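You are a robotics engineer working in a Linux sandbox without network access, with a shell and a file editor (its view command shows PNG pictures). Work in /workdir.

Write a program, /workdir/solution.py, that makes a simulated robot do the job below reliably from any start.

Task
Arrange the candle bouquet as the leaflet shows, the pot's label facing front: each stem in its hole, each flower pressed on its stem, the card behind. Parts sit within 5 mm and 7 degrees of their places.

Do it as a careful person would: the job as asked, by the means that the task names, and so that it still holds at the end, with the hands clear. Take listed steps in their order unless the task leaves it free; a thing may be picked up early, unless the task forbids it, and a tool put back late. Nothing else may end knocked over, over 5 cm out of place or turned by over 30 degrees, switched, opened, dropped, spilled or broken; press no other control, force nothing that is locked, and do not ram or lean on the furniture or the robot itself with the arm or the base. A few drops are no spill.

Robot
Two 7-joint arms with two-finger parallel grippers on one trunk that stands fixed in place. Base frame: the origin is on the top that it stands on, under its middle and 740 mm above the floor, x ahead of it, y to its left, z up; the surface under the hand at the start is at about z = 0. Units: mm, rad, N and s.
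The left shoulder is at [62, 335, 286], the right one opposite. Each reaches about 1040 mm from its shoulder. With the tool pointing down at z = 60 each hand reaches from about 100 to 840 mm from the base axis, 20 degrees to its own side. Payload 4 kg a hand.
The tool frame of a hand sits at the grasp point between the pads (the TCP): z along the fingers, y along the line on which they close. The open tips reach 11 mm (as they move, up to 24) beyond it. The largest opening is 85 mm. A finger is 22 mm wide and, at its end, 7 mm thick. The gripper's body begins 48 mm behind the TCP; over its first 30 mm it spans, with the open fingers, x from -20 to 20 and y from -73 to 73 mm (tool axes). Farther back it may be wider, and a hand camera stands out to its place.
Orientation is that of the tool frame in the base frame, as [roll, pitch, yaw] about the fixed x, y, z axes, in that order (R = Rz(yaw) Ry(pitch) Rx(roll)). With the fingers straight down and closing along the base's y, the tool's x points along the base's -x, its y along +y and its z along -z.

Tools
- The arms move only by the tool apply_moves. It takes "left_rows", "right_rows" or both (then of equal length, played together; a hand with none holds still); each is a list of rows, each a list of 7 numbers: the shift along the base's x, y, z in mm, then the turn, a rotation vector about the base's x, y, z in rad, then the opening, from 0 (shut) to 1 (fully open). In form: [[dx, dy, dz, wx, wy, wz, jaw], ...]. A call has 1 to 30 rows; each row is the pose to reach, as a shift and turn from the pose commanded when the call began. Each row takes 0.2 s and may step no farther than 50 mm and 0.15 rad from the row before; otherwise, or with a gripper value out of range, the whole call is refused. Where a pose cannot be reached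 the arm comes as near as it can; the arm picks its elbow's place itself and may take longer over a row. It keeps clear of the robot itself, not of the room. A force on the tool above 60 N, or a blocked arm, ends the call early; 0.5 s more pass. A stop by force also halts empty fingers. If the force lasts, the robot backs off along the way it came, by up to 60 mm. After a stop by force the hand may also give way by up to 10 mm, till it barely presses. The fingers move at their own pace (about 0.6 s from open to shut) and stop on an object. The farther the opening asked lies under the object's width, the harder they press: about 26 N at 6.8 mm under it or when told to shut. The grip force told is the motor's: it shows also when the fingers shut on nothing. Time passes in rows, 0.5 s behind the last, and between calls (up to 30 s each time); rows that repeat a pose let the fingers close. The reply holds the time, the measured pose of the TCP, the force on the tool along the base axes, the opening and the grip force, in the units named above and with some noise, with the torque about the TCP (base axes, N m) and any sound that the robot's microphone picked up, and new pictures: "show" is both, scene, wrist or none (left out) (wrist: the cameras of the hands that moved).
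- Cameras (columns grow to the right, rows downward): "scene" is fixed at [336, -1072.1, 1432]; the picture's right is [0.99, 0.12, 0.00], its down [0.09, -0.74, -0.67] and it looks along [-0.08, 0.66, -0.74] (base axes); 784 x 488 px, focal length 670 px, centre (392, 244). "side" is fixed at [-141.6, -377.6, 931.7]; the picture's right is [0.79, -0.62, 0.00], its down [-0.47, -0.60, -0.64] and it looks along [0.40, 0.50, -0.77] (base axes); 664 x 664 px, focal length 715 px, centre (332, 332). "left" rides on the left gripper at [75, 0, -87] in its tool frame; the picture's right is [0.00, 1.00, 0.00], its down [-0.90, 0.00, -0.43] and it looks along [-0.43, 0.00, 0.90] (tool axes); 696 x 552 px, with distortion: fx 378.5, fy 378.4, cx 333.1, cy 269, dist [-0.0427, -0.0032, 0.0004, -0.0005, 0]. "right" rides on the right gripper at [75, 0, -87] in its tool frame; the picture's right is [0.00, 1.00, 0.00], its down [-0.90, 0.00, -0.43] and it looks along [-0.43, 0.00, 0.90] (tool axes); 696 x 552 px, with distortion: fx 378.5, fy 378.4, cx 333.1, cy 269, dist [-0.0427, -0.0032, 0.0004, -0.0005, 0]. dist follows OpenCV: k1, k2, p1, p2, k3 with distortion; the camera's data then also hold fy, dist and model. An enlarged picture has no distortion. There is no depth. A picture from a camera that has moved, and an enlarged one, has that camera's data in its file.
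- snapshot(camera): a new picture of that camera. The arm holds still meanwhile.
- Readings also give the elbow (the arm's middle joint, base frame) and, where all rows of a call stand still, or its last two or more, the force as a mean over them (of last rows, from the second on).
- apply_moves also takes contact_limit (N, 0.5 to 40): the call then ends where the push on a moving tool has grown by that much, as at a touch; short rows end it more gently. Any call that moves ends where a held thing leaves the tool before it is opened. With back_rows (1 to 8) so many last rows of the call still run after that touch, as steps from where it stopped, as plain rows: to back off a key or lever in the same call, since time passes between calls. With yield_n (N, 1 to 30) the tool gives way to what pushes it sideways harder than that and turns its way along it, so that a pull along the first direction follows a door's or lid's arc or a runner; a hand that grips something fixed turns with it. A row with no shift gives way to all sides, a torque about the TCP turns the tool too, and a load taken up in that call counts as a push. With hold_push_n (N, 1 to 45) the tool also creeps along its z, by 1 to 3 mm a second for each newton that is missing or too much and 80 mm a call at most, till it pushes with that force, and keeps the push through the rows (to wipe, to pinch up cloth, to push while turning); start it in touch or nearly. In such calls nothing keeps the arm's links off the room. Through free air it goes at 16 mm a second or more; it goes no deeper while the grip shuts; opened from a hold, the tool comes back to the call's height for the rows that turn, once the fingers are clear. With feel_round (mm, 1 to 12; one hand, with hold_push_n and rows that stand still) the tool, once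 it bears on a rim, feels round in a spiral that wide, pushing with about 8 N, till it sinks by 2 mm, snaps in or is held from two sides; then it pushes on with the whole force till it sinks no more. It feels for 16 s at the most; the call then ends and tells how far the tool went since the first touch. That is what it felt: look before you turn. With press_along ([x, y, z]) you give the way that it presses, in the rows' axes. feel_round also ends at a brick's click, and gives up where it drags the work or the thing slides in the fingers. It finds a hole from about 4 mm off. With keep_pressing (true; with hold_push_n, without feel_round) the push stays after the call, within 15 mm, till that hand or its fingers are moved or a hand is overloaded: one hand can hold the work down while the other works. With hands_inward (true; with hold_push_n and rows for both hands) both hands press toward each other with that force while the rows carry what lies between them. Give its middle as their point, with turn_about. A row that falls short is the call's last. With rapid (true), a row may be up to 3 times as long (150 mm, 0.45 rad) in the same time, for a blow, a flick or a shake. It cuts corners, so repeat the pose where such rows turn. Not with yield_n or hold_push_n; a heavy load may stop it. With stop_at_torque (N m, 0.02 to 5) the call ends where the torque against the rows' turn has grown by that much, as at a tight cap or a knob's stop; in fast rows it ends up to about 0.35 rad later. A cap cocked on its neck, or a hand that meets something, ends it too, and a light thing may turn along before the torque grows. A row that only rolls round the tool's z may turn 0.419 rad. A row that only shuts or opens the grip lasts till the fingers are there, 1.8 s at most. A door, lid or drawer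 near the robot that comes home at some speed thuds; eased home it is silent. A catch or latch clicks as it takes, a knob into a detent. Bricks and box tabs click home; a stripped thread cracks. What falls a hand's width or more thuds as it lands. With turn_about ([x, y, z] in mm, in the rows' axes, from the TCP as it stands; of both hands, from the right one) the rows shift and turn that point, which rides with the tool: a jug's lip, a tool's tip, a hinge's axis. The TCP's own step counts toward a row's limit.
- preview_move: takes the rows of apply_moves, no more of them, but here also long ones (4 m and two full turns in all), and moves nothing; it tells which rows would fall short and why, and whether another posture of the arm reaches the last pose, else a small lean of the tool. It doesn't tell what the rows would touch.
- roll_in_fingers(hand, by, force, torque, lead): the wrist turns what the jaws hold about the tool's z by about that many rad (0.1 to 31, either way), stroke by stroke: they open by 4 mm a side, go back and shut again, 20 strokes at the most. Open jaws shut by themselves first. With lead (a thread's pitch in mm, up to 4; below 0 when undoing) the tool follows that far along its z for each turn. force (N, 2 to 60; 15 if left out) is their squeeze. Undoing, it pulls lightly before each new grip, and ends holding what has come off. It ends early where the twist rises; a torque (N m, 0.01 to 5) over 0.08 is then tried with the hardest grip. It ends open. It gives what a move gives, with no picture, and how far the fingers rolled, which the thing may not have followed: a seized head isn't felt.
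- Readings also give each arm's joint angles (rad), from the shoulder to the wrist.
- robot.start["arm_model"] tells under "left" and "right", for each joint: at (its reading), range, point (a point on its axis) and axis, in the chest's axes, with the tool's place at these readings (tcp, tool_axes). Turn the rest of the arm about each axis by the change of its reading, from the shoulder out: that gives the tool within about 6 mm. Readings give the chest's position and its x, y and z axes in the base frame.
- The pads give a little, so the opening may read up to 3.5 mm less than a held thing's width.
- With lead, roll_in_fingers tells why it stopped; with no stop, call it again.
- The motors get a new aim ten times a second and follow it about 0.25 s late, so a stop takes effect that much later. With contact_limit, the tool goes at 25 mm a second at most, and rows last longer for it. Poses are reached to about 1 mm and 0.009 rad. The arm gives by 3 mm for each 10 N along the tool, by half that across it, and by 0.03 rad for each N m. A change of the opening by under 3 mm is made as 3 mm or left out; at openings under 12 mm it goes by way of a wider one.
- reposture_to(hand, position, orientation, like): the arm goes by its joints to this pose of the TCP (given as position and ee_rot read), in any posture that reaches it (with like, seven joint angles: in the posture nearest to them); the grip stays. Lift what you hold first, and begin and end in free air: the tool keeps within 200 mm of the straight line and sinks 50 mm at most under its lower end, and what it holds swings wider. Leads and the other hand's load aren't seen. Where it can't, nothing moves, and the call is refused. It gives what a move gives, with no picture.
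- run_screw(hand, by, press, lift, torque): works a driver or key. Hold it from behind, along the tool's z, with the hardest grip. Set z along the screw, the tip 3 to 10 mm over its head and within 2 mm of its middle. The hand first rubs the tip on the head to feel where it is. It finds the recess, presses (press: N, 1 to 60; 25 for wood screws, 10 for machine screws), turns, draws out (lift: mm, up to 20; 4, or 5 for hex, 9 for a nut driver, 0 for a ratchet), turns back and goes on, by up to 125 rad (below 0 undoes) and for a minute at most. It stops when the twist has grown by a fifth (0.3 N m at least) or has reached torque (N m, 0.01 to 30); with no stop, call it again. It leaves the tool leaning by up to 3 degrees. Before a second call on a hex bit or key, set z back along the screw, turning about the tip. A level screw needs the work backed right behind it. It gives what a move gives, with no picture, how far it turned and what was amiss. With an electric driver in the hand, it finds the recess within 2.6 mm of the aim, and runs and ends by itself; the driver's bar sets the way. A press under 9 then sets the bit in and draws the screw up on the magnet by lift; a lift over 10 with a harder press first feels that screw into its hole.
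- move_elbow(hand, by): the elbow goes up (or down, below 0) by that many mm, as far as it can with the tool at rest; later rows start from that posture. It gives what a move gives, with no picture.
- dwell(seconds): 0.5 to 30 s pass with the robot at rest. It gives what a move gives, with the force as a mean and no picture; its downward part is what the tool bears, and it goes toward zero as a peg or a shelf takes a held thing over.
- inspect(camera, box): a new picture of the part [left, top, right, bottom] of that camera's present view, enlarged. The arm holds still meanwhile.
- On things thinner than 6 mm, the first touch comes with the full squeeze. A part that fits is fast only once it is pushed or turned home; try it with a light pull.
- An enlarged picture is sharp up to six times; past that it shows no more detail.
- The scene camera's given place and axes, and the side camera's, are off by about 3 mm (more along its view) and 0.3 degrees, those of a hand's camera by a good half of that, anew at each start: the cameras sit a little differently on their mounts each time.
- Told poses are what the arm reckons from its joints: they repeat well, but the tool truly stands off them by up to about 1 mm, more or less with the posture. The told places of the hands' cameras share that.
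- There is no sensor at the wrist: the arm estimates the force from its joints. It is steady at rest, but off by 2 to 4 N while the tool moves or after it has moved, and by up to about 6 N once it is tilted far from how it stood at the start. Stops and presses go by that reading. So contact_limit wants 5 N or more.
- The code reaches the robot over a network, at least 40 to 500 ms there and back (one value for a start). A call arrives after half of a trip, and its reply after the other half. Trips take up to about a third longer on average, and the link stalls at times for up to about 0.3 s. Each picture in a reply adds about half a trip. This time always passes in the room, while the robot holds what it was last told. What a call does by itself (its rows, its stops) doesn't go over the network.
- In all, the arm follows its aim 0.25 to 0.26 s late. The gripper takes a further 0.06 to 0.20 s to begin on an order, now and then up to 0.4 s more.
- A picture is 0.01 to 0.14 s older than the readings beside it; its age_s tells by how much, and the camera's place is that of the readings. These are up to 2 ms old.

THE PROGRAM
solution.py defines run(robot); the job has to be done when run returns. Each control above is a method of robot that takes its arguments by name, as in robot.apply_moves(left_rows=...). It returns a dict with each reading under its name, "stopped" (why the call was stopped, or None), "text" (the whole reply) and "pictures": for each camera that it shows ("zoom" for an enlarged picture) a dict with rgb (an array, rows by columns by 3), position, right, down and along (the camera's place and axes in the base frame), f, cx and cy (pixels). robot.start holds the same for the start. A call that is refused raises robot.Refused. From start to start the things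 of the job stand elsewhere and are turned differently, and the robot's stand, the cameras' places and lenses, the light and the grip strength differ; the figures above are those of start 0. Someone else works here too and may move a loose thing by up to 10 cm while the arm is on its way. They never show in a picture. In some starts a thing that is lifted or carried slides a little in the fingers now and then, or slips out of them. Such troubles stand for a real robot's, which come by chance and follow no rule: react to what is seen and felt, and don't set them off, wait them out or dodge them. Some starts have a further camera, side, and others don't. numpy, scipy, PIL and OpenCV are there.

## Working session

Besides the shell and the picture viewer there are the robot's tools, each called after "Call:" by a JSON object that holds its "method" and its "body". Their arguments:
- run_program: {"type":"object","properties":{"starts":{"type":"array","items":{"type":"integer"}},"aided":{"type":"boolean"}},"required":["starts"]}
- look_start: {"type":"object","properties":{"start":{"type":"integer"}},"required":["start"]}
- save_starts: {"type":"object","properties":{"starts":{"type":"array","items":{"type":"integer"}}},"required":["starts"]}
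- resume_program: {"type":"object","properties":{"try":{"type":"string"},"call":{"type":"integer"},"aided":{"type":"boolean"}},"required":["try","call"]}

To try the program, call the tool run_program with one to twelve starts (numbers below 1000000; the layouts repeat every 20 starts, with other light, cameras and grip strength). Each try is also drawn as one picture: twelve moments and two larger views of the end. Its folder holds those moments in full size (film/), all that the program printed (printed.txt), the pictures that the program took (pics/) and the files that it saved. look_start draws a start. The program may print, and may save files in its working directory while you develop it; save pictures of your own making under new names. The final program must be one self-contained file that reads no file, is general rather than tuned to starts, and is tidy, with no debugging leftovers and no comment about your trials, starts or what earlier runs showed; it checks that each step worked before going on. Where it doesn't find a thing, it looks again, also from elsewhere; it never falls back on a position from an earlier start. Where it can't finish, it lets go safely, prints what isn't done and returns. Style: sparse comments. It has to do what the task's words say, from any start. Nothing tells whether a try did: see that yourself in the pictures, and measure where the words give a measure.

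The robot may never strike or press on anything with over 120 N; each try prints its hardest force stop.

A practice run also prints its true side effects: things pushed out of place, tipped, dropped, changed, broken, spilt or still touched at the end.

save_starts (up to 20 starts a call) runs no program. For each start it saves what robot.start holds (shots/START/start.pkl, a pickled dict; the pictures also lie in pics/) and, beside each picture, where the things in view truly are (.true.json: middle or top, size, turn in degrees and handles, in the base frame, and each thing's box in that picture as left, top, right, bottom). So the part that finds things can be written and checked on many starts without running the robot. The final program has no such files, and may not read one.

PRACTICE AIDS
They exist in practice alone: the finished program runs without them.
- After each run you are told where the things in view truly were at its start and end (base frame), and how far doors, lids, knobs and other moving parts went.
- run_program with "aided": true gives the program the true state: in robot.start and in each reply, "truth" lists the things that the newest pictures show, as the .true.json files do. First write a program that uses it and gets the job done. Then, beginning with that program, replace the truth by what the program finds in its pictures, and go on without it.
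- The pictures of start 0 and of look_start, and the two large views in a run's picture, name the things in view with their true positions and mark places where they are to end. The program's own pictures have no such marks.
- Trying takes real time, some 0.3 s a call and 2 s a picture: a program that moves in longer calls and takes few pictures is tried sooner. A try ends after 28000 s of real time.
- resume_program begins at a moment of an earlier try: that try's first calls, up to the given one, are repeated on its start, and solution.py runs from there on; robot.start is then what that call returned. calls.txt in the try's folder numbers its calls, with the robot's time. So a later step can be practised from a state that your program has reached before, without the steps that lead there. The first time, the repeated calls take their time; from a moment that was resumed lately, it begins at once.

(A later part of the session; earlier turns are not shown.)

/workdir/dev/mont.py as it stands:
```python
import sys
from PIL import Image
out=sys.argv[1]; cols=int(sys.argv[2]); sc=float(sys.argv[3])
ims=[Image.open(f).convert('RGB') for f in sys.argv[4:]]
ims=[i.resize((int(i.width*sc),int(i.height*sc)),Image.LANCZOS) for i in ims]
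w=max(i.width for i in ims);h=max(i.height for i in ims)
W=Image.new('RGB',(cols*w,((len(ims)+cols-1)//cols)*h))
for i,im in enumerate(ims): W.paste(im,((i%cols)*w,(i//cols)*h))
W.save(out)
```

View /workdir/dev/m.png

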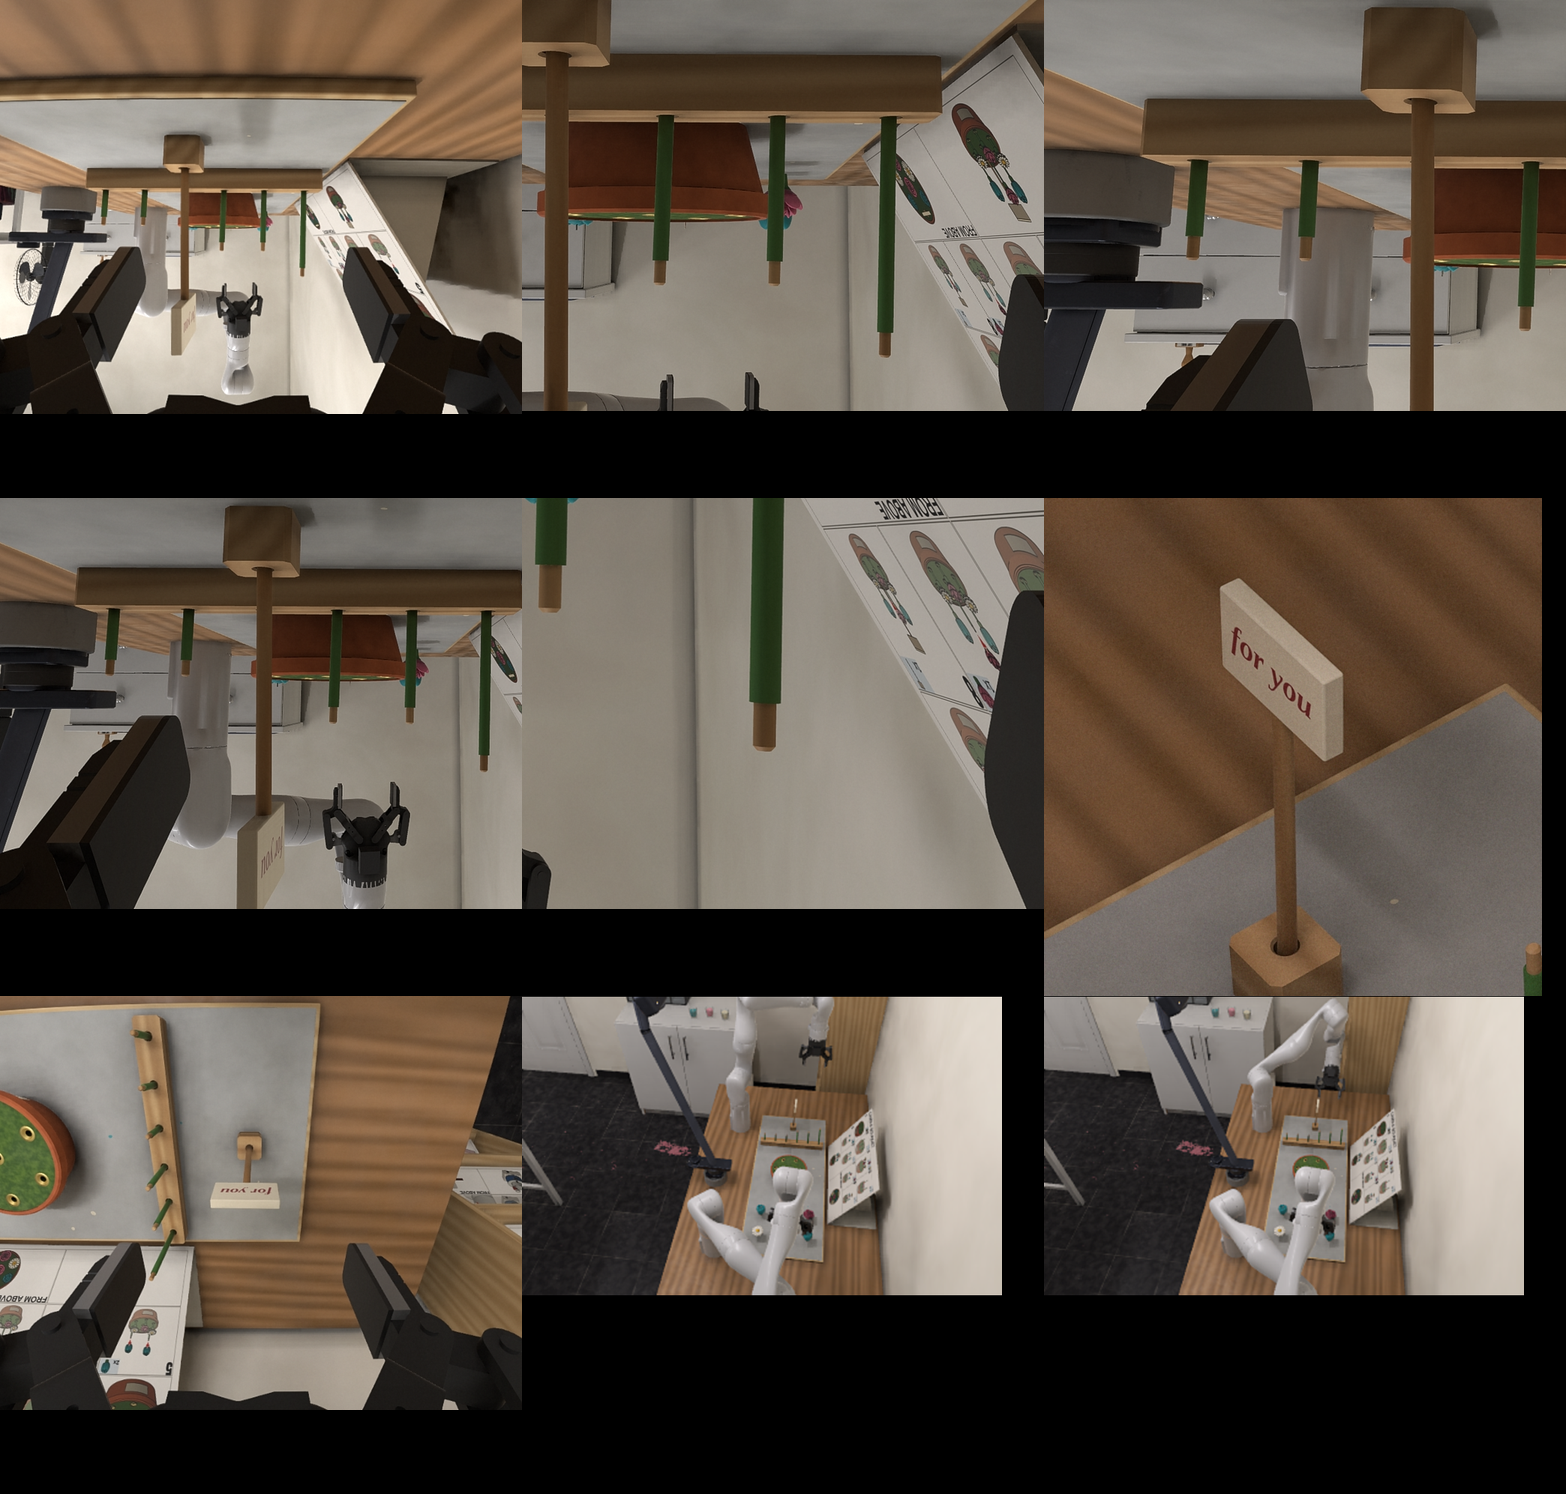

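```bash
cd /workdir; cat > dev/kin.py <<'E'
import numpy as np, pickle
from scipy.spatial.transform import Rotation as Rot
from scipy.optimize import least_squares
import sys; sys.path.insert(0,'/workdir/dev')
from lib0 import *
class Kin:
    def __init__(s, m, chest):
        s.at=np.array(m['at']); s.rng=np.array(m['range']); s.pt=np.array(m['point'])+chest; s.ax=np.array(m['axis']); s.ax/=np.linalg.norm(s.ax,axis=1)[:,None]
        s.tcp=np.array(m['tcp'])+chest; s.R0=np.array(m['tool_axes']).T
    def fk(s,q):
        R=np.eye(3); t=np.zeros(3); pts=[]
        for i in range(7):
            pts.append(R@s.pt[i]+t)
            Ri=Rot.from_rotvec(s.ax[i]*(q[i]-s.at[i])).as_matrix()
            t=t+R@(s.pt[i]-Ri@s.pt[i]); R=R@Ri
        return R@s.tcp+t, R@s.R0, np.array(pts)
if __name__=='__main__':
    for n in range(20):
        st=pickle.load(open(f'/workdir/shots/{n}/start.pkl','rb'))
        print(n, st['left_joint angles'], st['right_joint angles'], st['left_ee_rot'], st['right_ee_rot'], st['left_finger_gap'], [ (c,round(p['f']),p['rgb'].shape[:2]) for c,p in st['pictures'].items() if c=='left'], st['arm_model']['left']['point'][0], st['arm_model']['right']['point'][0])
    st=pickle.load(open('/workdir/shots/0/start.pkl','rb'))
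    k=Kin(st['arm_model']['right'],np.array(st['chest position']))
    p,R,pts=k.fk([0.454, 0.717, -0.478, 1.283, -0.031, 1.491, 2.276]); print(p,R,np.linalg.norm(np.diff(pts,axis=0),axis=1))
    p,R,pts=k.fk(np.zeros(7)); print(p,R,pts)
E
python3 dev/kin.py
python3 - <<'E'
import pickle
from PIL import Image
W=Image.new('RGB',(1600,1200))
for i,s in enumerate([8,12,13,14,15,1,2,7,9,4,11,19]):
    im=Image.fromarray(pickle.load(open(f'/workdir/shots/{s}/start.pkl','rb'))['pictures']['side']['rgb']); im.thumbnail((400,400)); W.paste(im,((i%4)*400,(i//4)*400))
for i,s in enumerate([14,15]):
    im=Image.fromarray(pickle.load(open(f'/workdir/shots/{s}/start.pkl','rb'))['pictures']['scene']['rgb']); W.paste(im.crop((0,0,784,400)),(i*800,800))
W.save('/workdir/dev/m.png')
E
```

```text
0 [0.468, 0.45, 1.122, 1.391, -0.401, 1.546, -2.517] [0.424, 0.213, -0.321, 1.464, 0.07, 1.477, 2.395] [-3.141, 0.0, 3.14] [-3.14, 0.002, 3.141] 85.1 [('left', 378, (552, 696))] [60.0, 330.0, -128.3] [60.0, -330.0, -128.3]
1 [0.298, 0.15, -0.389, 1.473, 0.058, 1.529, 2.456] [-0.461, 0.384, -1.155, 1.609, 0.354, 1.384, 2.407] [3.141, 0.0, 3.141] [3.14, -0.002, 3.141] 85.2 [('left', 378, (552, 696))] [60.0, 330.0, -128.3] [60.0, -330.0, -128.3]
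2 [-0.44, 0.108, -0.768, 1.571, 0.075, 1.492, 2.812] [0.848, 0.222, 0.195, 1.333, -0.044, 1.59, 2.482] [3.141, 0.0, 3.141] [3.141, -0.002, -3.141] 85.2 [('left', 378, (552, 696))] [60.0, 330.0, -128.3] [60.0, -330.0, -128.3]
3 [0.459, -0.051, -0.007, 1.566, 0.0, 1.627, 2.674] [0.211, 0.082, -0.396, 1.485, 0.031, 1.58, 2.536] [3.141, -0.001, -3.14] [-3.142, 0.0, 3.141] 85.3 [('left', 378, (552, 696))] [60.0, 330.0, -128.3] [60.0, -330.0, -128.3]
4 [0.314, 0.183, -0.412, 1.475, 0.073, 1.501, 2.417] [-0.686, 0.539, -1.302, 1.538, 0.524, 1.461, 2.505] [3.141, 0.0, -3.141] [3.141, 0.002, 3.14] 85.2 [('left', 378, (552, 696))] [60.0, 330.0, -128.3] [60.0, -330.0, -128.3]
5 [-0.419, 0.37, -1.138, 1.508, 0.335, 1.477, 2.417] [-0.297, 0.323, -0.92, 1.583, 0.26, 1.365, 2.489] [-3.14, 0.0, -3.141] [3.141, 0.0, -3.142] 85.3 [('left', 378, (552, 696))] [60.0, 330.0, -128.3] [60.0, -330.0, -128.3]
6 [0.059, 0.396, -0.675, 1.412, 0.248, 1.417, 2.407] [0.237, 0.051, -0.328, 1.524, 0.016, 1.571, 2.576] [-3.141, 0.0, -3.142] [3.141, 0.0, 3.14] 85.1 [('left', 378, (552, 696))] [60.0, 330.0, -128.3] [60.0, -330.0, -128.3]
7 [-0.578, 0.44, -1.143, 1.36, 0.4, 1.587, 2.621] [0.211, 0.094, -0.41, 1.527, 0.037, 1.527, 2.52] [3.141, 0.001, 3.142] [3.141, 0.0, 3.142] 85.1 [('left', 378, (552, 696))] [60.0, 330.0, -128.3] [60.0, -330.0, -128.3]
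8 [0.435, 0.415, -0.272, 1.049, 0.11, 1.691, 2.471] [1.937, -0.515, 1.154, 1.682, 0.468, 1.672, 2.351] [3.141, 0.0, -3.141] [3.141, -0.002, 3.138] 85.2 [('left', 378, (552, 696))] [60.0, 330.0, -128.3] [60.0, -330.0, -128.3]
9 [0.559, 0.229, -0.169, 1.508, 0.04, 1.408, 2.412] [-0.695, 0.532, -1.382, 1.395, 0.524, 1.628, 2.515] [3.141, 0.002, 3.142] [3.141, 0.001, 3.14] 85.2 [('left', 378, (552, 696))] [60.0, 330.0, -128.3] [60.0, -330.0, -128.3]
10 [0.592, 0.133, -0.038, 1.374, 0.005, 1.635, 2.513] [0.171, 0.091, -0.449, 1.497, 0.04, 1.562, 2.524] [3.141, 0.0, -3.141] [-3.141, 0.0, 3.14] 85.3 [('left', 378, (552, 696))] [60.0, 330.0, -128.3] [60.0, -330.0, -128.3]
11 [0.578, -0.04, 0.093, 1.62, 0.003, 1.562, 2.656] [-0.414, 0.332, -1.107, 1.424, 0.295, 1.564, 2.468] [-3.142, 0.0, 3.141] [-3.141, 0.0, 3.14] 85.1 [('left', 378, (552, 696))] [60.0, 330.0, -128.3] [60.0, -330.0, -128.3]
12 [0.417, 0.663, -0.283, 1.005, 0.173, 1.494, 2.487] [1.892, -0.501, 1.094, 1.595, 0.45, 1.772, 2.382] [-3.142, 0.0, 3.14] [-3.141, 0.0, 3.14] 85.1 [('left', 378, (552, 696))] [60.0, 330.0, -128.3] [60.0, -330.0, -128.3]
13 [0.305, 0.602, -0.398, 0.937, 0.222, 1.637, 2.519] [1.894, -0.572, 1.096, 1.777, 0.504, 1.642, 2.309] [-3.141, 0.0, 3.141] [3.142, 0.0, 3.142] 85.3 [('left', 378, (552, 696))] [60.0, 330.0, -128.3] [60.0, -330.0, -128.3]
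14 [0.424, 0.192, -0.288, 1.517, 0.054, 1.445, 2.428] [-0.429, 0.321, -1.061, 1.567, 0.281, 1.421, 2.489] [3.14, -0.004, -3.141] [3.14, -0.002, -3.142] 85.1 [('left', 378, (552, 696))] [60.0, 330.0, -128.3] [60.0, -330.0, -128.3]
15 [0.133, 0.106, -0.511, 1.461, 0.052, 1.587, 2.501] [-0.733, 0.532, -1.401, 1.433, 0.525, 1.604, 2.519] [3.142, 0.0, -3.141] [-3.141, 0.0, -3.141] 85.3 [('left', 378, (552, 696))] [60.0, 330.0, -128.3] [60.0, -330.0, -128.3]
16 [-0.33, 0.382, -1.077, 1.47, 0.335, 1.489, 2.398] [-0.504, 0.513, -1.14, 1.431, 0.464, 1.489, 2.52] [-3.142, 0.0, -3.142] [3.141, 0.002, -3.142] 85.2 [('left', 378, (552, 696))] [60.0, 330.0, -128.3] [60.0, -330.0, -128.3]
17 [0.347, 0.201, -0.401, 1.408, 0.079, 1.548, 2.398] [0.197, 0.072, -0.394, 1.497, 0.026, 1.578, 2.55] [3.141, 0.0, 3.142] [3.141, 0.0, 3.141] 85.2 [('left', 378, (552, 696))] [60.0, 330.0, -128.3] [60.0, -330.0, -128.3]
18 [0.024, 0.405, -0.73, 1.421, 0.272, 1.415, 2.389] [-0.675, 0.347, -1.372, 1.471, 0.34, 1.597, 2.466] [3.14, 0.003, 3.138] [-3.141, 0.001, 3.14] 85.2 [('left', 378, (552, 696))] [60.0, 330.0, -128.3] [60.0, -330.0, -128.3]
19 [0.595, 0.183, -0.089, 1.382, 0.017, 1.574, 2.459] [-0.656, 0.497, -1.26, 1.459, 0.473, 1.524, 2.553] [3.141, 0.002, -3.142] [-3.141, 0.002, -3.141] 85.2 [('left', 378, (552, 696))] [60.0, 330.0, -128.3] [60.0, -330.0, -128.3]
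[345.00729465  29.53689312 218.65817411] [[-9.03369271e-01  2.04529506e-03 -4.28860087e-01]
 [-1.68281477e-04  9.99988725e-01  5.12796382e-03]
 [ 4.28864887e-01  4.70506294e-03 -9.03358921e-01]] [128.41238258 210.51779022 210.4871255  208.57164237 105.97947915
 167.40011947]
[  60.13229504 -328.63056043 1330.56901445] [[-1.00000056e+00 -1.82774182e-04 -7.73448544e-06]
 [ 1.80874713e-04 -1.00000186e+00 -9.06180503e-05]
 [-8.47807978e-06 -9.02194253e-05  1.00000230e+00]] [[  60.         -330.          157.5       ]
 [  59.98584701 -335.37120095  285.8       ]
 [  59.9934357  -341.69306904  496.22284554]
 [  59.95863396 -335.3563181   706.61456205]
 [  59.99285815 -328.9963696   915.08921251]
 [  60.03386933 -328.83279058 1021.06855748]
 [  60.07547672 -328.6476598  1188.46856941]]
```

View /workdir/dev/m.png

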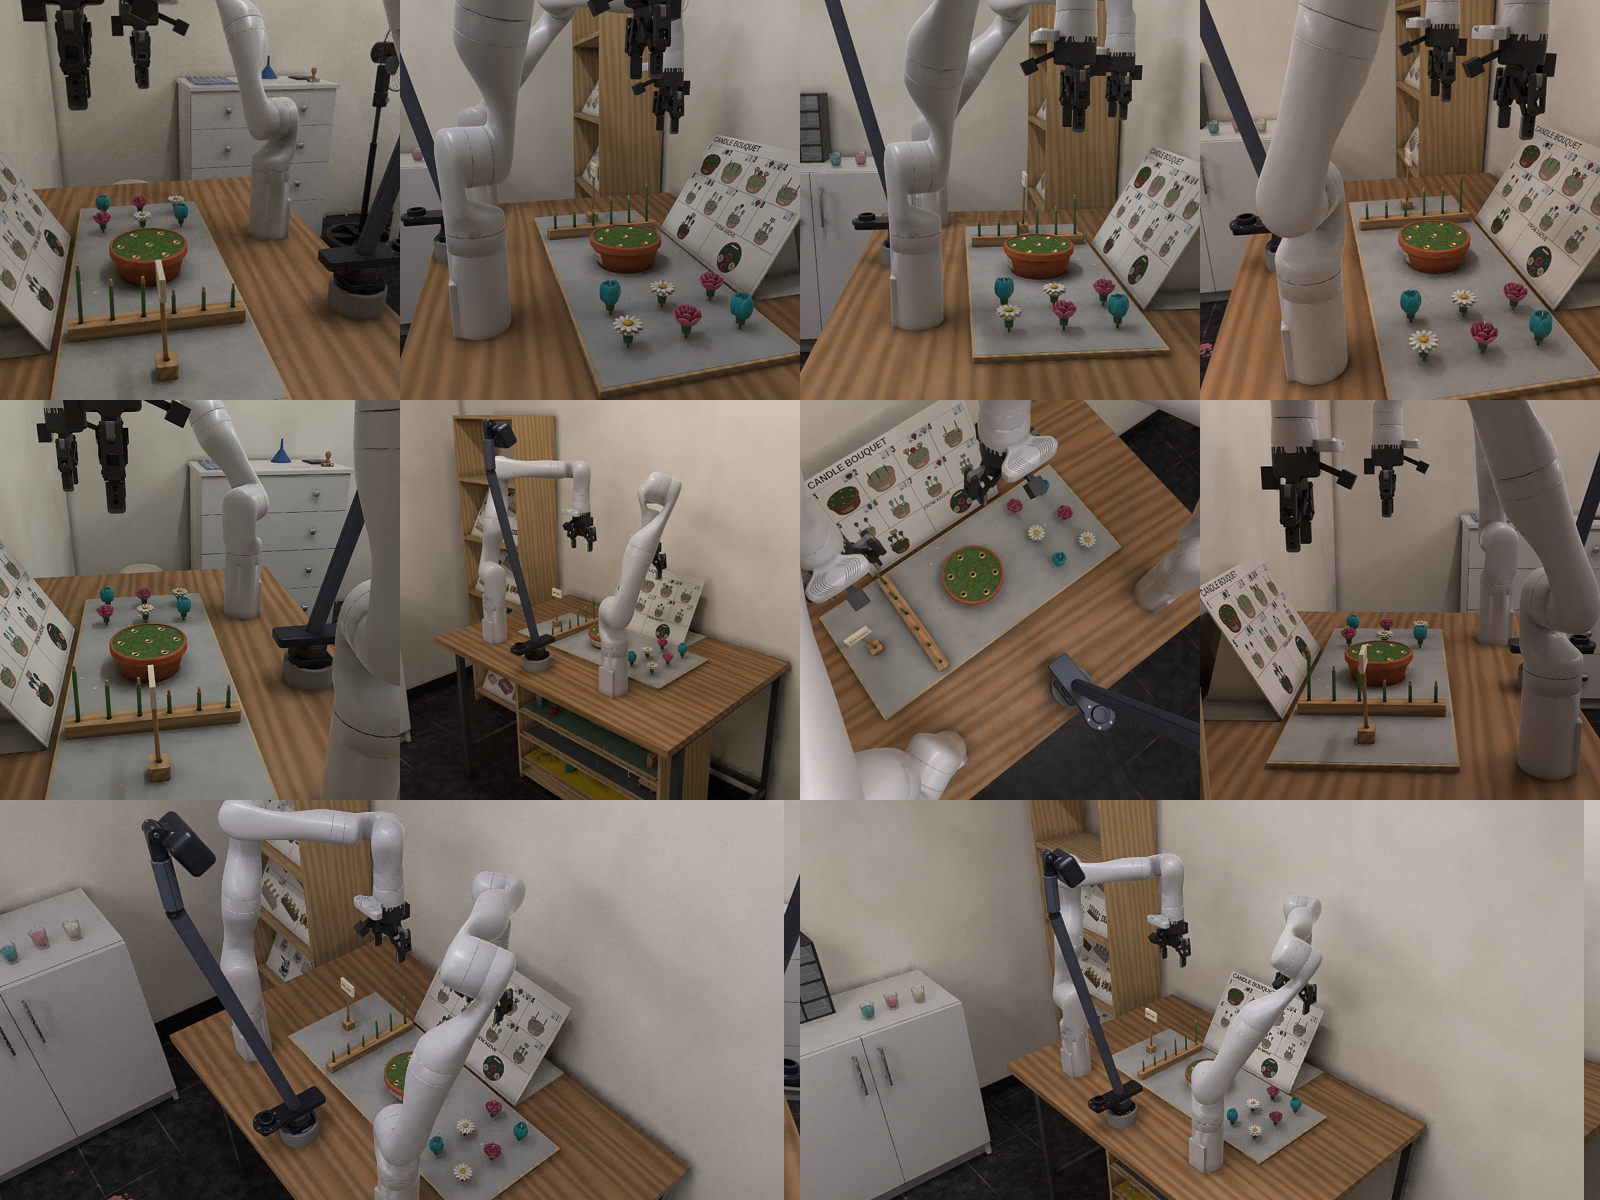

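```bash
cd /workdir; cat > dev/lib1.py <<'E'
import numpy as np, pickle
from scipy.spatial.transform import Rotation as Rot
from PIL import Image
DOWN = np.diag([-1., 1., -1.])
CAM = np.array([75., 0, -87])
SH = {'left': np.array([60., 330.]), 'right': np.array([60., -330.])}
def Rz(a): return Rot.from_euler('z', a, degrees=True).as_matrix()
def Ry(a): return Rot.from_euler('y', a, degrees=True).as_matrix()
def Rx(a): return Rot.from_euler('x', a, degrees=True).as_matrix()
def tool(yaw, tilt=0): return Rz(yaw) @ Ry(-tilt) @ DOWN
def proj(pic, P):
    d = np.array(P,float)-pic['position']
    z = d@pic['along']
    return pic['cx']+pic['f']*(d@pic['right'])/z, pic['cy']+pic['f']*(d@pic['down'])/z, pic['f']/z
class A:
    def __init__(s, robot):
        s.r = robot; s.last = robot.start; s.jaw = {h: min(1, robot.start[h+'_finger_gap']/85) for h in ('left','right')}; s.v=True
        for h in s.jaw:
            if robot.start[h+'_grip_force']>8: s.jaw[h]=0
        s.truth=robot.start.get('truth')
    def pose(s, h):
        return np.array(s.last[h+'_position']), Rot.from_euler('xyz', s.last[h+'_ee_rot']).as_matrix()
    def rows(s, h, rows, **k):
        s.last = s.r.apply_moves(**{h+'_rows': [list(map(float, r)) for r in rows]}, **k)
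        if s.last['stopped']: print('STOP', s.last['stopped'])
        ex=[l for l in s.last['text'].split('\n') if not l.startswith(('left_','right_','chest','clock','left j','right j','truth'))]
        if ex: print('TEXT', ex)
        return s.last
    def go(s, h, p, R=None, jaw=None, step=45, hold=0, **k):
        p0, R0 = s.pose(h)
        if R is None: R = R0
        if jaw is not None: s.jaw[h] = jaw/85
        p=np.array(p, float)
        d = p-p0
        D = R@R0.T
        tw = 2*np.arctan2(*Rot.from_matrix(D).as_quat()[[2,3]]); tw=(tw+np.pi)%(2*np.pi)-np.pi
        az = lambda x: np.arctan2(*(x[:2]-SH[h])[::-1])
        sg = 1 if h=='right' else -1
        q7 = s.last[h+'_joint angles'][6]
        tw = min((tw, tw-2*np.pi, tw+2*np.pi), key=lambda t: abs(q7+sg*(t-(az(p)-az(p0))))) if abs(tw)>.5 else tw
        sw = Rot.from_matrix(Rz(-np.degrees(tw))@D).as_rotvec()
        n = int(max(1, np.ceil(np.linalg.norm(d)/step), np.ceil((abs(tw)+np.linalg.norm(sw))/.14)))
        Rs=[Rot.from_rotvec([0,0,tw*i/n])*Rot.from_rotvec(sw*i/n) for i in range(n+1)]
        for a in range(0,n,20):
            b=min(n,a+20)
            rows=[[*(d*(i-a)/n), *(Rs[i]*Rs[a].inv()).as_rotvec(), s.jaw[h]] for i in range(a+1, b+1)]
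            r = s.rows(h, rows+[rows[-1]]*(hold if b==n else 0), **k)
        p1,R1 = s.pose(h)
        if s.v: print('go', h[0], np.round(p,1), 'err', np.round(p1-p,1), np.round(np.degrees(Rot.from_matrix(R1@R.T).as_rotvec()),1), 'F', r[h+'_ft_force'], 'gap', r[h+'_finger_gap'], r[h+'_grip_force'], 'q', np.round(r[h+'_joint angles'],1))
        return r
    def by(s,h,d,jaw=None,n=1,hold=0,**k):
        if jaw is not None: s.jaw[h] = jaw/85
        rows=[[*(np.array(d)*i/n),0,0,0,s.jaw[h]] for i in range(1,n+1)]
        r=s.rows(h,rows+[rows[-1]]*hold,**k)
        if s.v: print('by',h[0],d,r[h+'_position'],'F',r[h+'_ft_force'],'T',r[h+'_torque'],'gap', r[h+'_finger_gap'], r[h+'_grip_force'])
        return r
    def snap(s, cam, name, box=None):
        r = s.r.snapshot(camera=cam) if box is None else s.r.inspect(camera=cam, box=box)
        pic = r['pictures'][cam if box is None else 'zoom']
        s.truth=r.get('truth')
        pickle.dump((pic, {k:v for k,v in r.items() if k!='pictures'}), open(name+'.pkl','wb'))
        Image.fromarray(pic['rgb']).save(name+'.png')
        return pic
    def zoom(a, h, pic, P, half, name):
        u,v,s = proj(pic,P); r = max(half*s, 40); H,W=pic['rgb'].shape[:2]
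        return a.snap(h, name, [max(0,int(u-r*1.26)), max(0,int(v-r)), min(W,int(u+r*1.26)), min(H,int(v+r))])
    def tr(s, name):
        print('  truth', [(t['name'],t['centre'],t['tilt'],t['yaw'],t['foot_top_z']) for t in s.truth if name in t['name']])
E
cat dev/lib1.py > solution.py; cat >> solution.py <<'E'
def run(robot):
    a = A(robot)
    P=np.array([365.,-70,0])
    L,R='left','right'
    a.go(R,[400,-330,320],tool(180))
    a.go(L,[300,120,300],tool(180),jaw=30)
    a.go(L,[290,120,130]); a.snap(L,'pre')
    a.go(L,[290,120,68]); a.go(L,[290,120,68])
    a.by(L,[0,0,0],jaw=0,hold=3)
    a.snap(L,'grip'); a.tr('short')
    a.by(L,[0,0,10],n=2,hold=2)
    a.go(L,[290,120,190]); a.snap(L,'held'); a.tr('short')
    H=P+[-56,0,0]
    a.go(L,H+[0,0,190]); a.go(L,H+[0,0,140]); a.go(L,H+[0,0,140]); a.snap(L,'over'); a.tr('short')
    for i in range(22):
        r=a.by(L,[0,0,-2.5],hold=2)
        if r['left_ft_force'][2]>15: break
    a.snap(L,'in'); a.tr('short')
    a.by(L,[0,0,0],jaw=30,hold=2)
    a.by(L,[0,0,100],n=4); a.snap(L,'out'); a.tr('short')
    a.go(L,[330,200,300])
    F=P+[0,-300,0]
    a.go(R,F+[0,0,150],jaw=65); a.snap(R,'fpre')
    a.go(R,F+[0,0,60]);a.go(R,F+[0,0,60]); a.snap(R,'fopen')
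    for j in (44,41,38,35,0): a.by(R,[0,0,0],jaw=j,hold=2)
    a.snap(R,'fgrip'); a.tr('rose')
    for i in range(6): a.by(R,[0,0,3],hold=2)
    a.go(R,F+[0,0,200]); a.snap(R,'fheld'); a.tr('rose')
E
```

```text
(no output)
```

Call:
{"method": "run_program", "body": {"starts": [5], "aided": true}}

```text
start 5: the program ran to its end; ended at 88 s after 61 calls; force stops 0; side effects: rose0 broken; rose0 is still touched; picture: runs/004_start5/film.png
truly, at the start (base frame, mm): long stem middle [488.0, 120.0, 78.0], turned -90.0 degrees; medium stem middle [389.0, 121.0, 63.0], turned -90.0 degrees; medium stem middle [439.0, 121.0, 63.0], turned -90.0 degrees; short stem middle [290.0, 120.0, 48.0], turned -90.0 degrees; short stem middle [240.0, 120.0, 48.0], turned -90.0 degrees; short stem middle [340.0, 120.0, 48.0], turned -90.0 degrees; card pick middle [367.0, 228.0, 98.0], turned -90.0 degrees; wax rose middle [365.0, -370.0, 49.0], turned -90.0 degrees; wax tulip middle [460.0, -370.0, 51.0], turned -90.0 degrees; wax tulip middle [270.0, -275.0, 51.0], turned -90.0 degrees; wax daisy middle [270.0, -370.0, 45.0], turned -90.0 degrees; wax rose middle [460.0, -275.0, 49.0], turned -90.0 degrees; wax daisy middle [365.0, -275.0, 45.0], turned -90.0 degrees; flower pot middle [365.0, -70.0, 44.0], turned -90.0 degrees; bouquet leaflet middle [639.0, -98.0, 133.0], turned -90.0 degrees; pale work board middle [365.0, -70.0, 19.0], turned -90.0 degrees
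truly, at the end (base frame, mm): long stem middle [488.0, 120.0, 78.0], turned -90.0 degrees; medium stem middle [389.0, 121.0, 63.0], turned -90.0 degrees; medium stem middle [439.0, 121.0, 63.0], turned -90.0 degrees; short stem middle [309.0, -70.0, 73.0], turned -90.0 degrees; short stem middle [240.0, 120.0, 48.0], turned -90.0 degrees; short stem middle [340.0, 120.0, 48.0], turned -90.0 degrees; card pick middle [368.0, 229.0, 98.0], turned -91.0 degrees; wax rose middle [365.0, -370.0, 187.0], turned -90.0 degrees; wax tulip middle [460.0, -370.0, 51.0], turned -90.0 degrees; wax tulip middle [270.0, -275.0, 51.0], turned -90.0 degrees; wax daisy middle [270.0, -370.0, 45.0], turned -90.0 degrees; wax rose middle [460.0, -275.0, 49.0], turned -90.0 degrees; wax daisy middle [365.0, -275.0, 45.0], turned -90.0 degrees; flower pot middle [365.0, -70.0, 44.0], turned -90.0 degrees; pale work board middle [365.0, -70.0, 19.0], turned -90.0 degrees; bouquet leaflet middle [639.0, -98.0, 133.0], turned -90.0 degrees
70.0, 77.0], 0, -90.0, [42.0, 111.0]), ('short stem', [240.0, 120.0, 48.0], 0, -90.0, [13.0, 83.0]), ('short stem', [340.0, 120.0, 48.0], 0, -90.0, [13.0, 83.0])]
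by l [0, 0, 0] [310.1, -69.8, 96.9] F [-1.0, -0.1, -0.4] T [0.15, -0.16, -0.04] gap 30.0 0.0
by l [0, 0, 100] [309.2, -70.1, 190.2] F [-1.4, 1.6, 0.5] T [-0.3, -0.12, -0.19] gap 30.0 0.0
  truth [('short stem', [310.0, -70.0, 73.0], 0, -90.0, [38.0, 108.0]), ('short stem', [240.0, 120.0, 48.0], 0, -90.0, [13.0, 83.0]), ('short stem', [340.0, 120.0, 48.0], 0, -90.0, [13.0, 83.0])]
go l [330. 200. 300.] err [ 0.   0.4 -0.3] [-0.1 -0.1  0.1] F [-0.1, 0.4, -0.8] gap 30.0 0.0 q [-0.1  0.  -0.6  1.9  0.   1.3 -0.4]
go r [ 365. -370.  150.] err [0.5 0.  0.6] [0.1 0.1 0. ] F [-1.7, -1.6, -0.7] gap 65.1 0.0 q [-0.4  0.3 -0.3  2.2  0.1  0.7  0. ]
go r [ 365. -370.   60.] err [-0.2  0.  -0.7] [-0.1  0.   0. ] F [-1.4, 0.0, -0.4] gap 65.1 0.0 q [-0.3  0.5 -0.2  2.3  0.2  0.4 -0.1]
go r [ 365. -370.   60.] err [-0.6 -0.2  0.5] [ 0.  -0.1  0. ] F [0.0, 0.3, -0.9] gap 65.1 0.1 q [-0.3  0.5 -0.2  2.3  0.2  0.4 -0.1]
by r [0, 0, 0] [364.8, -370.0, 60.5] F [-2.1, 1.5, 0.0] T [-0.21, -0.55, 0.08] gap 44.1 0.1
by r [0, 0, 0] [364.8, -370.0, 60.5] F [-2.0, 1.6, 0.0] T [-0.21, -0.56, 0.07] gap 42.4 2.4
by r [0, 0, 0] [364.8, -370.0, 60.7] F [-2.1, 1.6, 0.6] T [-0.22, -0.56, 0.08] gap 42.0 14.5
by r [0, 0, 0] [364.8, -370.0, 60.9] F [-2.4, 1.5, 2.8] T [-0.2, -0.55, 0.08] gap 40.7 22.2
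by r [0, 0, 0] [364.9, -370.0, 61.2] F [-2.5, 1.5, 3.4] T [-0.21, -0.53, 0.07] gap 37.6 33.7
  truth [('wax rose', [365.0, -370.0, 49.0], 1, -90.0, [24.0, 73.0]), ('wax rose', [460.0, -275.0, 49.0], 0, -90.0, [24.0, 73.0])]
by r [0, 0, 3] [365.1, -369.8, 63.0] F [-1.3, 0.1, -1.2] T [0.02, -0.31, -0.17] gap 37.6 33.0
by r [0, 0, 3] [364.5, -370.0, 66.4] F [-0.5, 1.2, -1.7] T [-0.26, -0.08, 0.03] gap 37.6 33.6
by r [0, 0, 3] [364.9, -369.8, 69.2] F [-0.7, 0.9, -0.9] T [-0.23, 0.06, -0.06] gap 37.6 33.3
by r [0, 0, 3] [364.8, -369.7, 72.1] F [-2.7, 0.9, -1.7] T [-0.25, -0.52, -0.14] gap 37.6 33.4
by r [0, 0, 3] [365.2, -370.7, 75.4] F [-2.7, 0.2, -1.4] T [-0.2, -0.49, -0.11] gap 37.6 32.9
by r [0, 0, 3] [365.3, -370.2, 78.0] F [-2.2, 0.0, -2.6] T [0.07, -0.35, -0.07] gap 37.6 32.6
go r [ 365. -370.  200.] err [-0.3  0.8  0.6] [0. 0. 0.] F [-1.2, -1.2, -2.4] gap 37.6 33.6 q [-0.4  0.2 -0.3  2.1  0.   0.9  0.1]
  truth [('wax rose', [365.0, -369.0, 188.0], 1, -90.0, [163.0, 212.0]), ('wax rose', [460.0, -275.0, 49.0], 0, -90.0, [24.0, 73.0])]
```

```bash
cd /workdir; R=$(ls -d runs/* | tail -1); cat $R/printed.txt | cut -c1-260; python3 dev/mont.py dev/m.png 3 0.7 $R/{pre,grip,held,over,in,out,fpre,fgrip,fheld}.png
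```

```text
go r [ 400. -330.  320.] err [0.4 0.5 0. ] [ 0.2 -0.1 -0.2] F [0.4, -0.2, -1.2] gap 85.3 0.2 q [-0.3  0.1 -0.3  1.7  0.   1.3 -0. ]
go l [300. 120. 300.] err [-0.6  0.   0.5] [0.2 0.  0.1] F [0.3, 1.6, 1.4] gap 29.6 0.0 q [ 0.1  0.1 -0.7  1.8  0.1  1.3 -0.8]
go l [290. 120. 130.] err [ 0.5 -0.3 -0.8] [-0.   0.2 -0.1] F [-2.2, 1.8, 0.9] gap 29.6 0.0 q [ 0.2  0.4 -0.6  2.2  0.3  0.7 -1.1]
go l [290. 120.  68.] err [-0.8  0.6  0.3] [0. 0. 0.] F [-0.9, 2.0, 1.3] gap 29.6 0.0 q [ 0.4  0.5 -0.5  2.3  0.5  0.5 -1.2]
go l [290. 120.  68.] err [ 0.1 -0.3  0.6] [-0.1 -0.1  0. ] F [-1.7, 1.4, -0.1] gap 29.6 0.1 q [ 0.4  0.5 -0.5  2.3  0.5  0.5 -1.2]
by l [0, 0, 0] [290.7, 120.4, 68.3] F [-2.2, 1.6, 0.5] T [-0.24, -0.24, -0.08] gap 6.7 39.4
  truth [('short stem', [290.0, 120.0, 48.0], 0, -90.0, [13.0, 83.0]), ('short stem', [240.0, 120.0, 48.0], 0, -90.0, [13.0, 83.0]), ('short stem', [340.0, 120.0, 48.0], 0, -90.0, [13.0, 83.0])]
by l [0, 0, 10] [291.1, 119.6, 77.1] F [-0.7, 0.0, -2.2] T [0.05, 0.01, -0.04] gap 6.7 39.1
go l [290. 120. 190.] err [-0.7 -0.6  1. ] [0. 0. 0.] F [-1.4, 0.7, 0.9] gap 6.7 39.3 q [ 0.1  0.2 -0.7  2.1  0.2  0.9 -1. ]
  truth [('short stem', [289.0, 120.0, 171.0], 0, -90.0, [136.0, 205.0]), ('short stem', [240.0, 120.0, 48.0], 0, -90.0, [13.0, 83.0]), ('short stem', [340.0, 120.0, 48.0], 0, -90.0, [13.0, 83.0])]
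go l [309. -70. 190.] err [-0.3  0.2 -0.3] [-0.2 -0.2  0. ] F [0.3, 0.0, 0.3] gap 6.7 39.4 q [ 0.6  0.6 -0.6  1.6  0.4  1.1 -1.3]
go l [309. -70. 140.] err [0.  0.6 0.3] [0. 0. 0.] F [-1.8, 1.5, 1.4] gap 6.7 39.3 q [ 0.6  0.6 -0.6  1.7  0.4  1.  -1.4]
go l [309. -70. 140.] err [ 0.9 -0.1 -0.5] [0.  0.1 0. ] F [-1.7, 1.4, 2.4] gap 6.7 39.3 q [ 0.6  0.6 -0.6  1.7  0.4  1.  -1.4]
  truth [('short stem', [309.0, -70.0, 119.0], 0, -90.0, [84.0, 154.0]), ('short stem', [240.0, 120.0, 48.0], 0, -90.0, [13.0, 83.0]), ('short stem', [340.0, 120.0, 48.0], 0, -90.0, [13.0, 83.0])]
by l [0, 0, -2.5] [309.8, -70.3, 137.5] F [-1.5, 0.4, 1.8] T [-0.14, -0.05, 0.11] gap 6.7 39.1
by l [0, 0, -2.5] [309.9, -70.1, 134.9] F [0.3, -0.1, 2.9] T [-0.02, 0.2, 0.02] gap 6.7 39.1
by l [0, 0, -2.5] [310.1, -70.1, 132.9] F [-0.4, -0.3, 2.5] T [0.11, 0.16, -0.05] gap 6.7 38.7
by l [0, 0, -2.5] [309.6, -69.9, 129.6] F [-2.2, -1.2, 2.7] T [0.14, -0.28, -0.17] gap 6.7 39.1
by l [0, 0, -2.5] [309.5, -70.0, 127.4] F [-1.1, -0.8, 0.1] T [0.23, -0.04, -0.11] gap 6.7 39.0
by l [0, 0, -2.5] [309.8, -69.9, 124.9] F [-3.6, -1.1, 1.9] T [0.12, -0.37, -0.12] gap 6.7 38.9
by l [0, 0, -2.5] [309.8, -69.9, 122.4] F [-3.3, -0.4, 1.8] T [0.0, -0.33, -0.07] gap 6.7 38.9
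by l [0, 0, -2.5] [309.8, -69.7, 119.8] F [-2.0, 0.4, 1.8] T [-0.21, -0.19, -0.04] gap 6.7 39.0
by l [0, 0, -2.5] [309.9, -69.9, 117.3] F [-2.3, -0.7, 2.1] T [0.02, -0.2, -0.04] gap 6.7 39.2
by l [0, 0, -2.5] [310.1, -69.9, 115.2] F [-1.5, -1.2, 3.2] T [0.16, -0.15, 0.06] gap 6.7 39.4
by l [0, 0, -2.5] [309.9, -70.0, 112.1] F [-0.9, 0.7, 1.8] T [-0.01, -0.11, -0.05] gap 6.7 38.8
by l [0, 0, -2.5] [310.0, -70.0, 110.1] F [-0.9, 2.1, 1.6] T [-0.3, -0.02, -0.04] gap 6.7 39.3
by l [0, 0, -2.5] [310.1, -69.8, 107.4] F [0.2, 1.5, 1.6] T [-0.18, 0.11, 0.06] gap 6.7 39.1
by l [0, 0, -2.5] [309.9, -69.9, 104.7] F [-0.1, 2.7, 1.1] T [-0.29, 0.05, -0.12] gap 6.7 39.5
by l [0, 0, -2.5] [310.2, -70.0, 102.1] F [-1.6, 0.8, 2.4] T [-0.08, -0.08, -0.05] gap 6.7 38.8
by l [0, 0, -2.5] [309.9, -70.0, 100.5] F [-2.0, 0.1, 1.1] T [0.08, -0.24, -0.08] gap 6.7 38.7
by l [0, 0, -2.5] [310.1, -69.8, 97.0] F [-1.3, -0.6, 2.0] T [0.09, -0.17, 0.0] gap 6.7 39.4
by l [0, 0, -2.5] [310.1, -69.9, 96.9] F [-1.8, 0.2, 5.8] T [0.15, -0.12, 0.0] gap 6.7 38.8
by l [0, 0, -2.5] [310.1, -69.9, 96.9] F [-2.7, 2.1, 12.0] T [0.21, -0.08, 0.0] gap 6.7 39.4
by l [0, 0, -2.5] [310.1, -69.9, 96.9] F [-3.3, 3.1, 16.1] T [0.24, -0.06, 0.0] gap 6.7 38.9
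  truth [('short stem', [310.0, -70.0, 77.0], 0, -90.0, [42.0, 111.0]), ('short stem', [240.0, 120.0, 48.0], 0, -90.0, [13.0, 83.0]), ('short stem', [340.0, 120.0, 48.0], 0, -90.0, [13.0, 83.0])]
by l [0, 0, 0] [310.1, -69.8, 96.9] F [-1.0, -0.1, -0.4] T [0.15, -0.16, -0.04] gap 30.0 0.0
by l [0, 0, 100] [309.2, -70.1, 190.2] F [-1.4, 1.6, 0.5] T [-0.3, -0.12, -0.19] gap 30.0 0.0
  truth [('short stem', [310.0, -70.0, 73.0], 0, -90.0, [38.0, 108.0]), ('short stem', [240.0, 120.0, 48.0], 0, -90.0, [13.0, 83.0]), ('short stem', [340.0, 120.0, 48.0], 0, -90.0, [13.0, 83.0])]
go l [330. 200. 300.] err [ 0.   0.4 -0.3] [-0.1 -0.1  0.1] F [-0.1, 0.4, -0.8] gap 30.0 0.0 q [-0.1  0.  -0.6  1.9  0.   1.3 -0.4]
go r [ 365. -370.  150.] err [0.5 0.  0.6] [0.1 0.1 0. ] F [-1.7, -1.6, -0.7] gap 65.1 0.0 q [-0.4  0.3 -0.3  2.2  0.1  0.7  0. ]
go r [ 365. -370.   60.] err [-0.2  0.  -0.7] [-0.1  0.   0. ] F [-1.4, 0.0, -0.4] gap 65.1 0.0 q [-0.3  0.5 -0.2  2.3  0.2  0.4 -0.1]
go r [ 365. -370.   60.] err [-0.6 -0.2  0.5] [ 0.  -0.1  0. ] F [0.0, 0.3, -0.9] gap 65.1 0.1 q [-0.3  0.5 -0.2  2.3  0.2  0.4 -0.1]
by r [0, 0, 0] [364.8, -370.0, 60.5] F [-2.1, 1.5, 0.0] T [-0.21, -0.55, 0.08] gap 44.1 0.1
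by r [0, 0, 0] [364.8, -370.0, 60.5] F [-2.0, 1.6, 0.0] T [-0.21, -0.56, 0.07] gap 42.4 2.4
by r [0, 0, 0] [364.8, -370.0, 60.7] F [-2.1, 1.6, 0.6] T [-0.22, -0.56, 0.08] gap 42.0 14.5
by r [0, 0, 0] [364.8, -370.0, 60.9] F [-2.4, 1.5, 2.8] T [-0.2, -0.55, 0.08] gap 40.7 22.2
by r [0, 0, 0] [364.9, -370.0, 61.2] F [-2.5, 1.5, 3.4] T [-0.21, -0.53, 0.07] gap 37.6 33.7
  truth [('wax rose', [365.0, -370.0, 49.0], 1, -90.0, [24.0, 73.0]), ('wax rose', [460.0, -275.0, 49.0], 0, -90.0, [24.0, 73.0])]
by r [0, 0, 3] [365.1, -369.8, 63.0] F [-1.3, 0.1, -1.2] T [0.02, -0.31, -0.17] gap 37.6 33.0
by r [0, 0, 3] [364.5, -370.0, 66.4] F [-0.5, 1.2, -1.7] T [-0.26, -0.08, 0.03] gap 37.6 33.6
by r [0, 0, 3] [364.9, -369.8, 69.2] F [-0.7, 0.9, -0.9] T [-0.23, 0.06, -0.06] gap 37.6 33.3
by r [0, 0, 3] [364.8, -369.7, 72.1] F [-2.7, 0.9, -1.7] T [-0.25, -0.52, -0.14] gap 37.6 33.4
by r [0, 0, 3] [365.2, -370.7, 75.4] F [-2.7, 0.2, -1.4] T [-0.2, -0.49, -0.11] gap 37.6 32.9
by r [0, 0, 3] [365.3, -370.2, 78.0] F [-2.2, 0.0, -2.6] T [0.07, -0.35, -0.07] gap 37.6 32.6
go r [ 365. -370.  200.] err [-0.3  0.8  0.6] [0. 0. 0.] F [-1.2, -1.2, -2.4] gap 37.6 33.6 q [-0.4  0.2 -0.3  2.1  0.   0.9  0.1]
  truth [('wax rose', [365.0, -369.0, 188.0], 1, -90.0, [163.0, 212.0]), ('wax rose', [460.0, -275.0, 49.0], 0, -90.0, [24.0, 73.0])]
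```

View /workdir/dev/m.png

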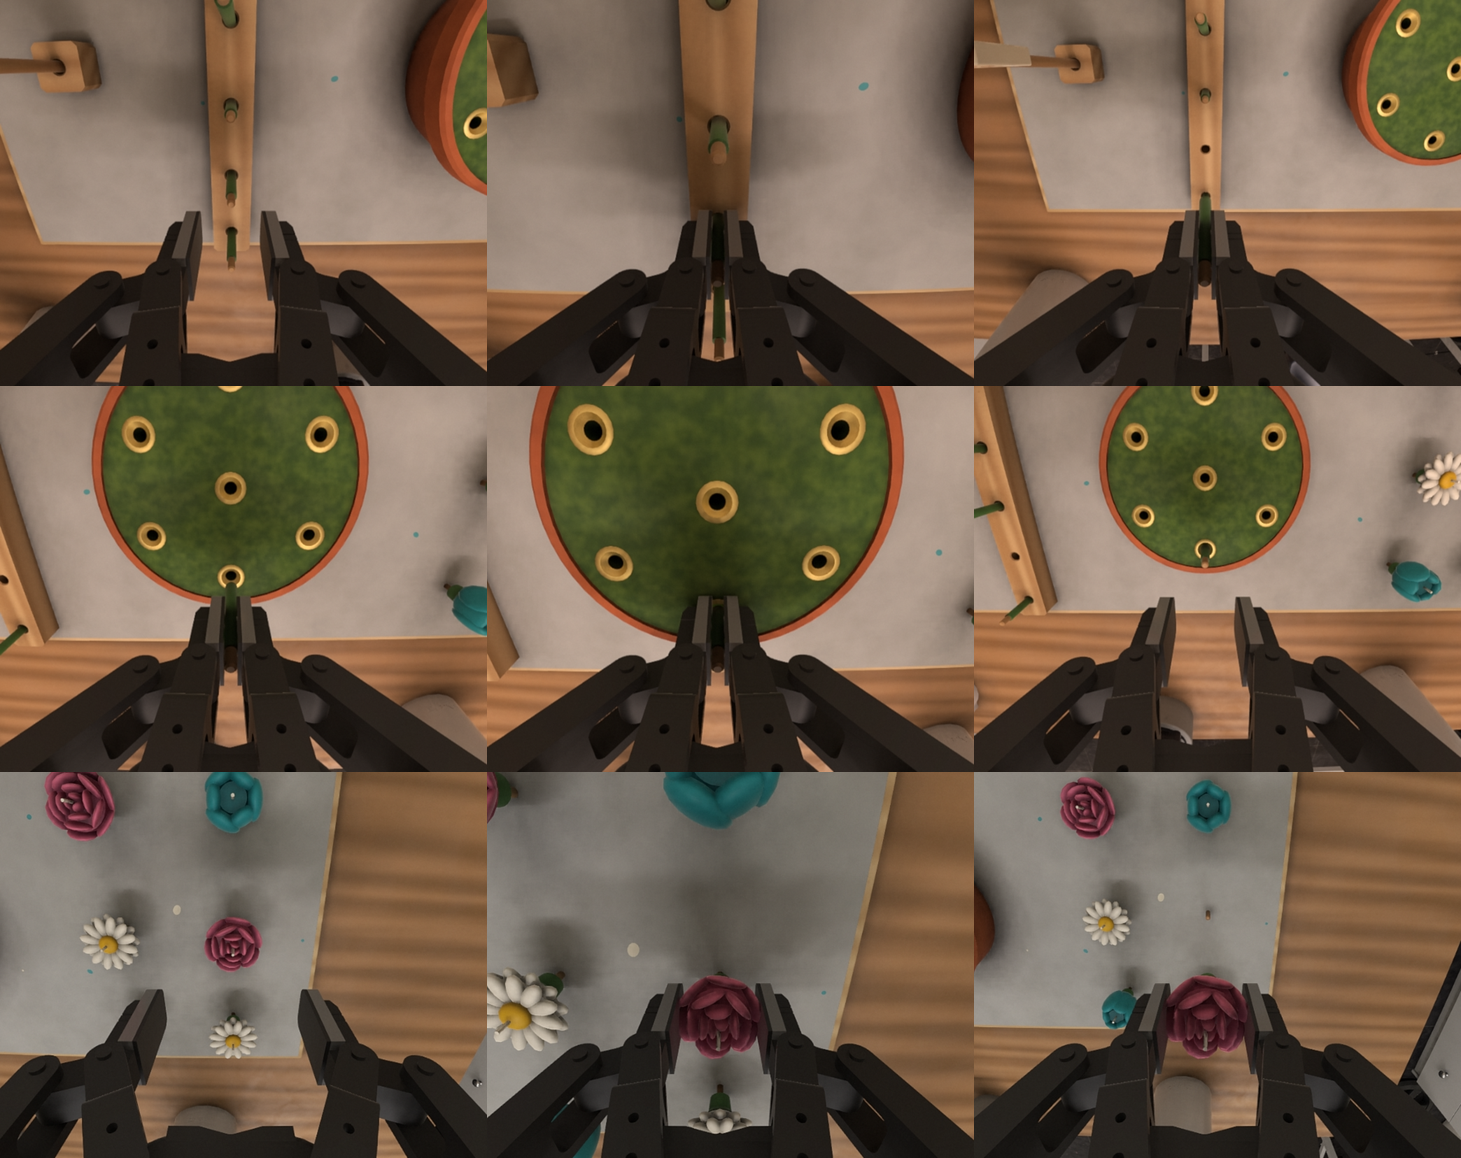

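```bash
cd /workdir; cat dev/lib1.py > solution.py; cat >> solution.py <<'E'
def run(robot):
    a = A(robot)
    P=np.array([365.,-70,0])
    L,R='left','right'
    a.v=False
    a.go(L,[330,200,300],tool(180))
    a.go(R,[400,-330,320],tool(180))
    fl=[('rose',(0,-300),43,60,3),('rose',(95,-205),43,60,6),('tulip',(95,-300),35,60,3),('tulip',(-95,-205),35,60,6),('daisy',(0,-205),44,58,3)]
    for n,o,w,z,sq in fl:
        F=P+[*o,0]
        a.go(R,F+[0,0,150],jaw=60)
        a.go(R,F+[0,0,z]);a.go(R,F+[0,0,z])
        a.v=True; print(n,sq)
        a.by(R,[0,0,0],jaw=w+2,hold=1)
        a.by(R,[0,0,0],jaw=w-sq,hold=4)
        a.by(R,[0,0,0],jaw=60,hold=2)
        a.v=False
        a.go(R,F+[0,0,150],jaw=60)
    a.v=True
    a.go(R,[400,-330,300],tool(180))
    a.go(L,[365,-70,250],tool(270))
    Rr=tool(270,58)
    a.go(L,[365,-100,200],Rr)
    a.go(L,np.array([400,-60,140])-Rr@CAM,Rr)
    pic=a.snap(L,'side')
    for n,Q in dict(daisy=[365,-275,45],rose=[460,-275,45],tulip=[270,-275,45]).items():
        a.zoom(L,pic,Q,38,n)
E
```

```text
(no output)
```

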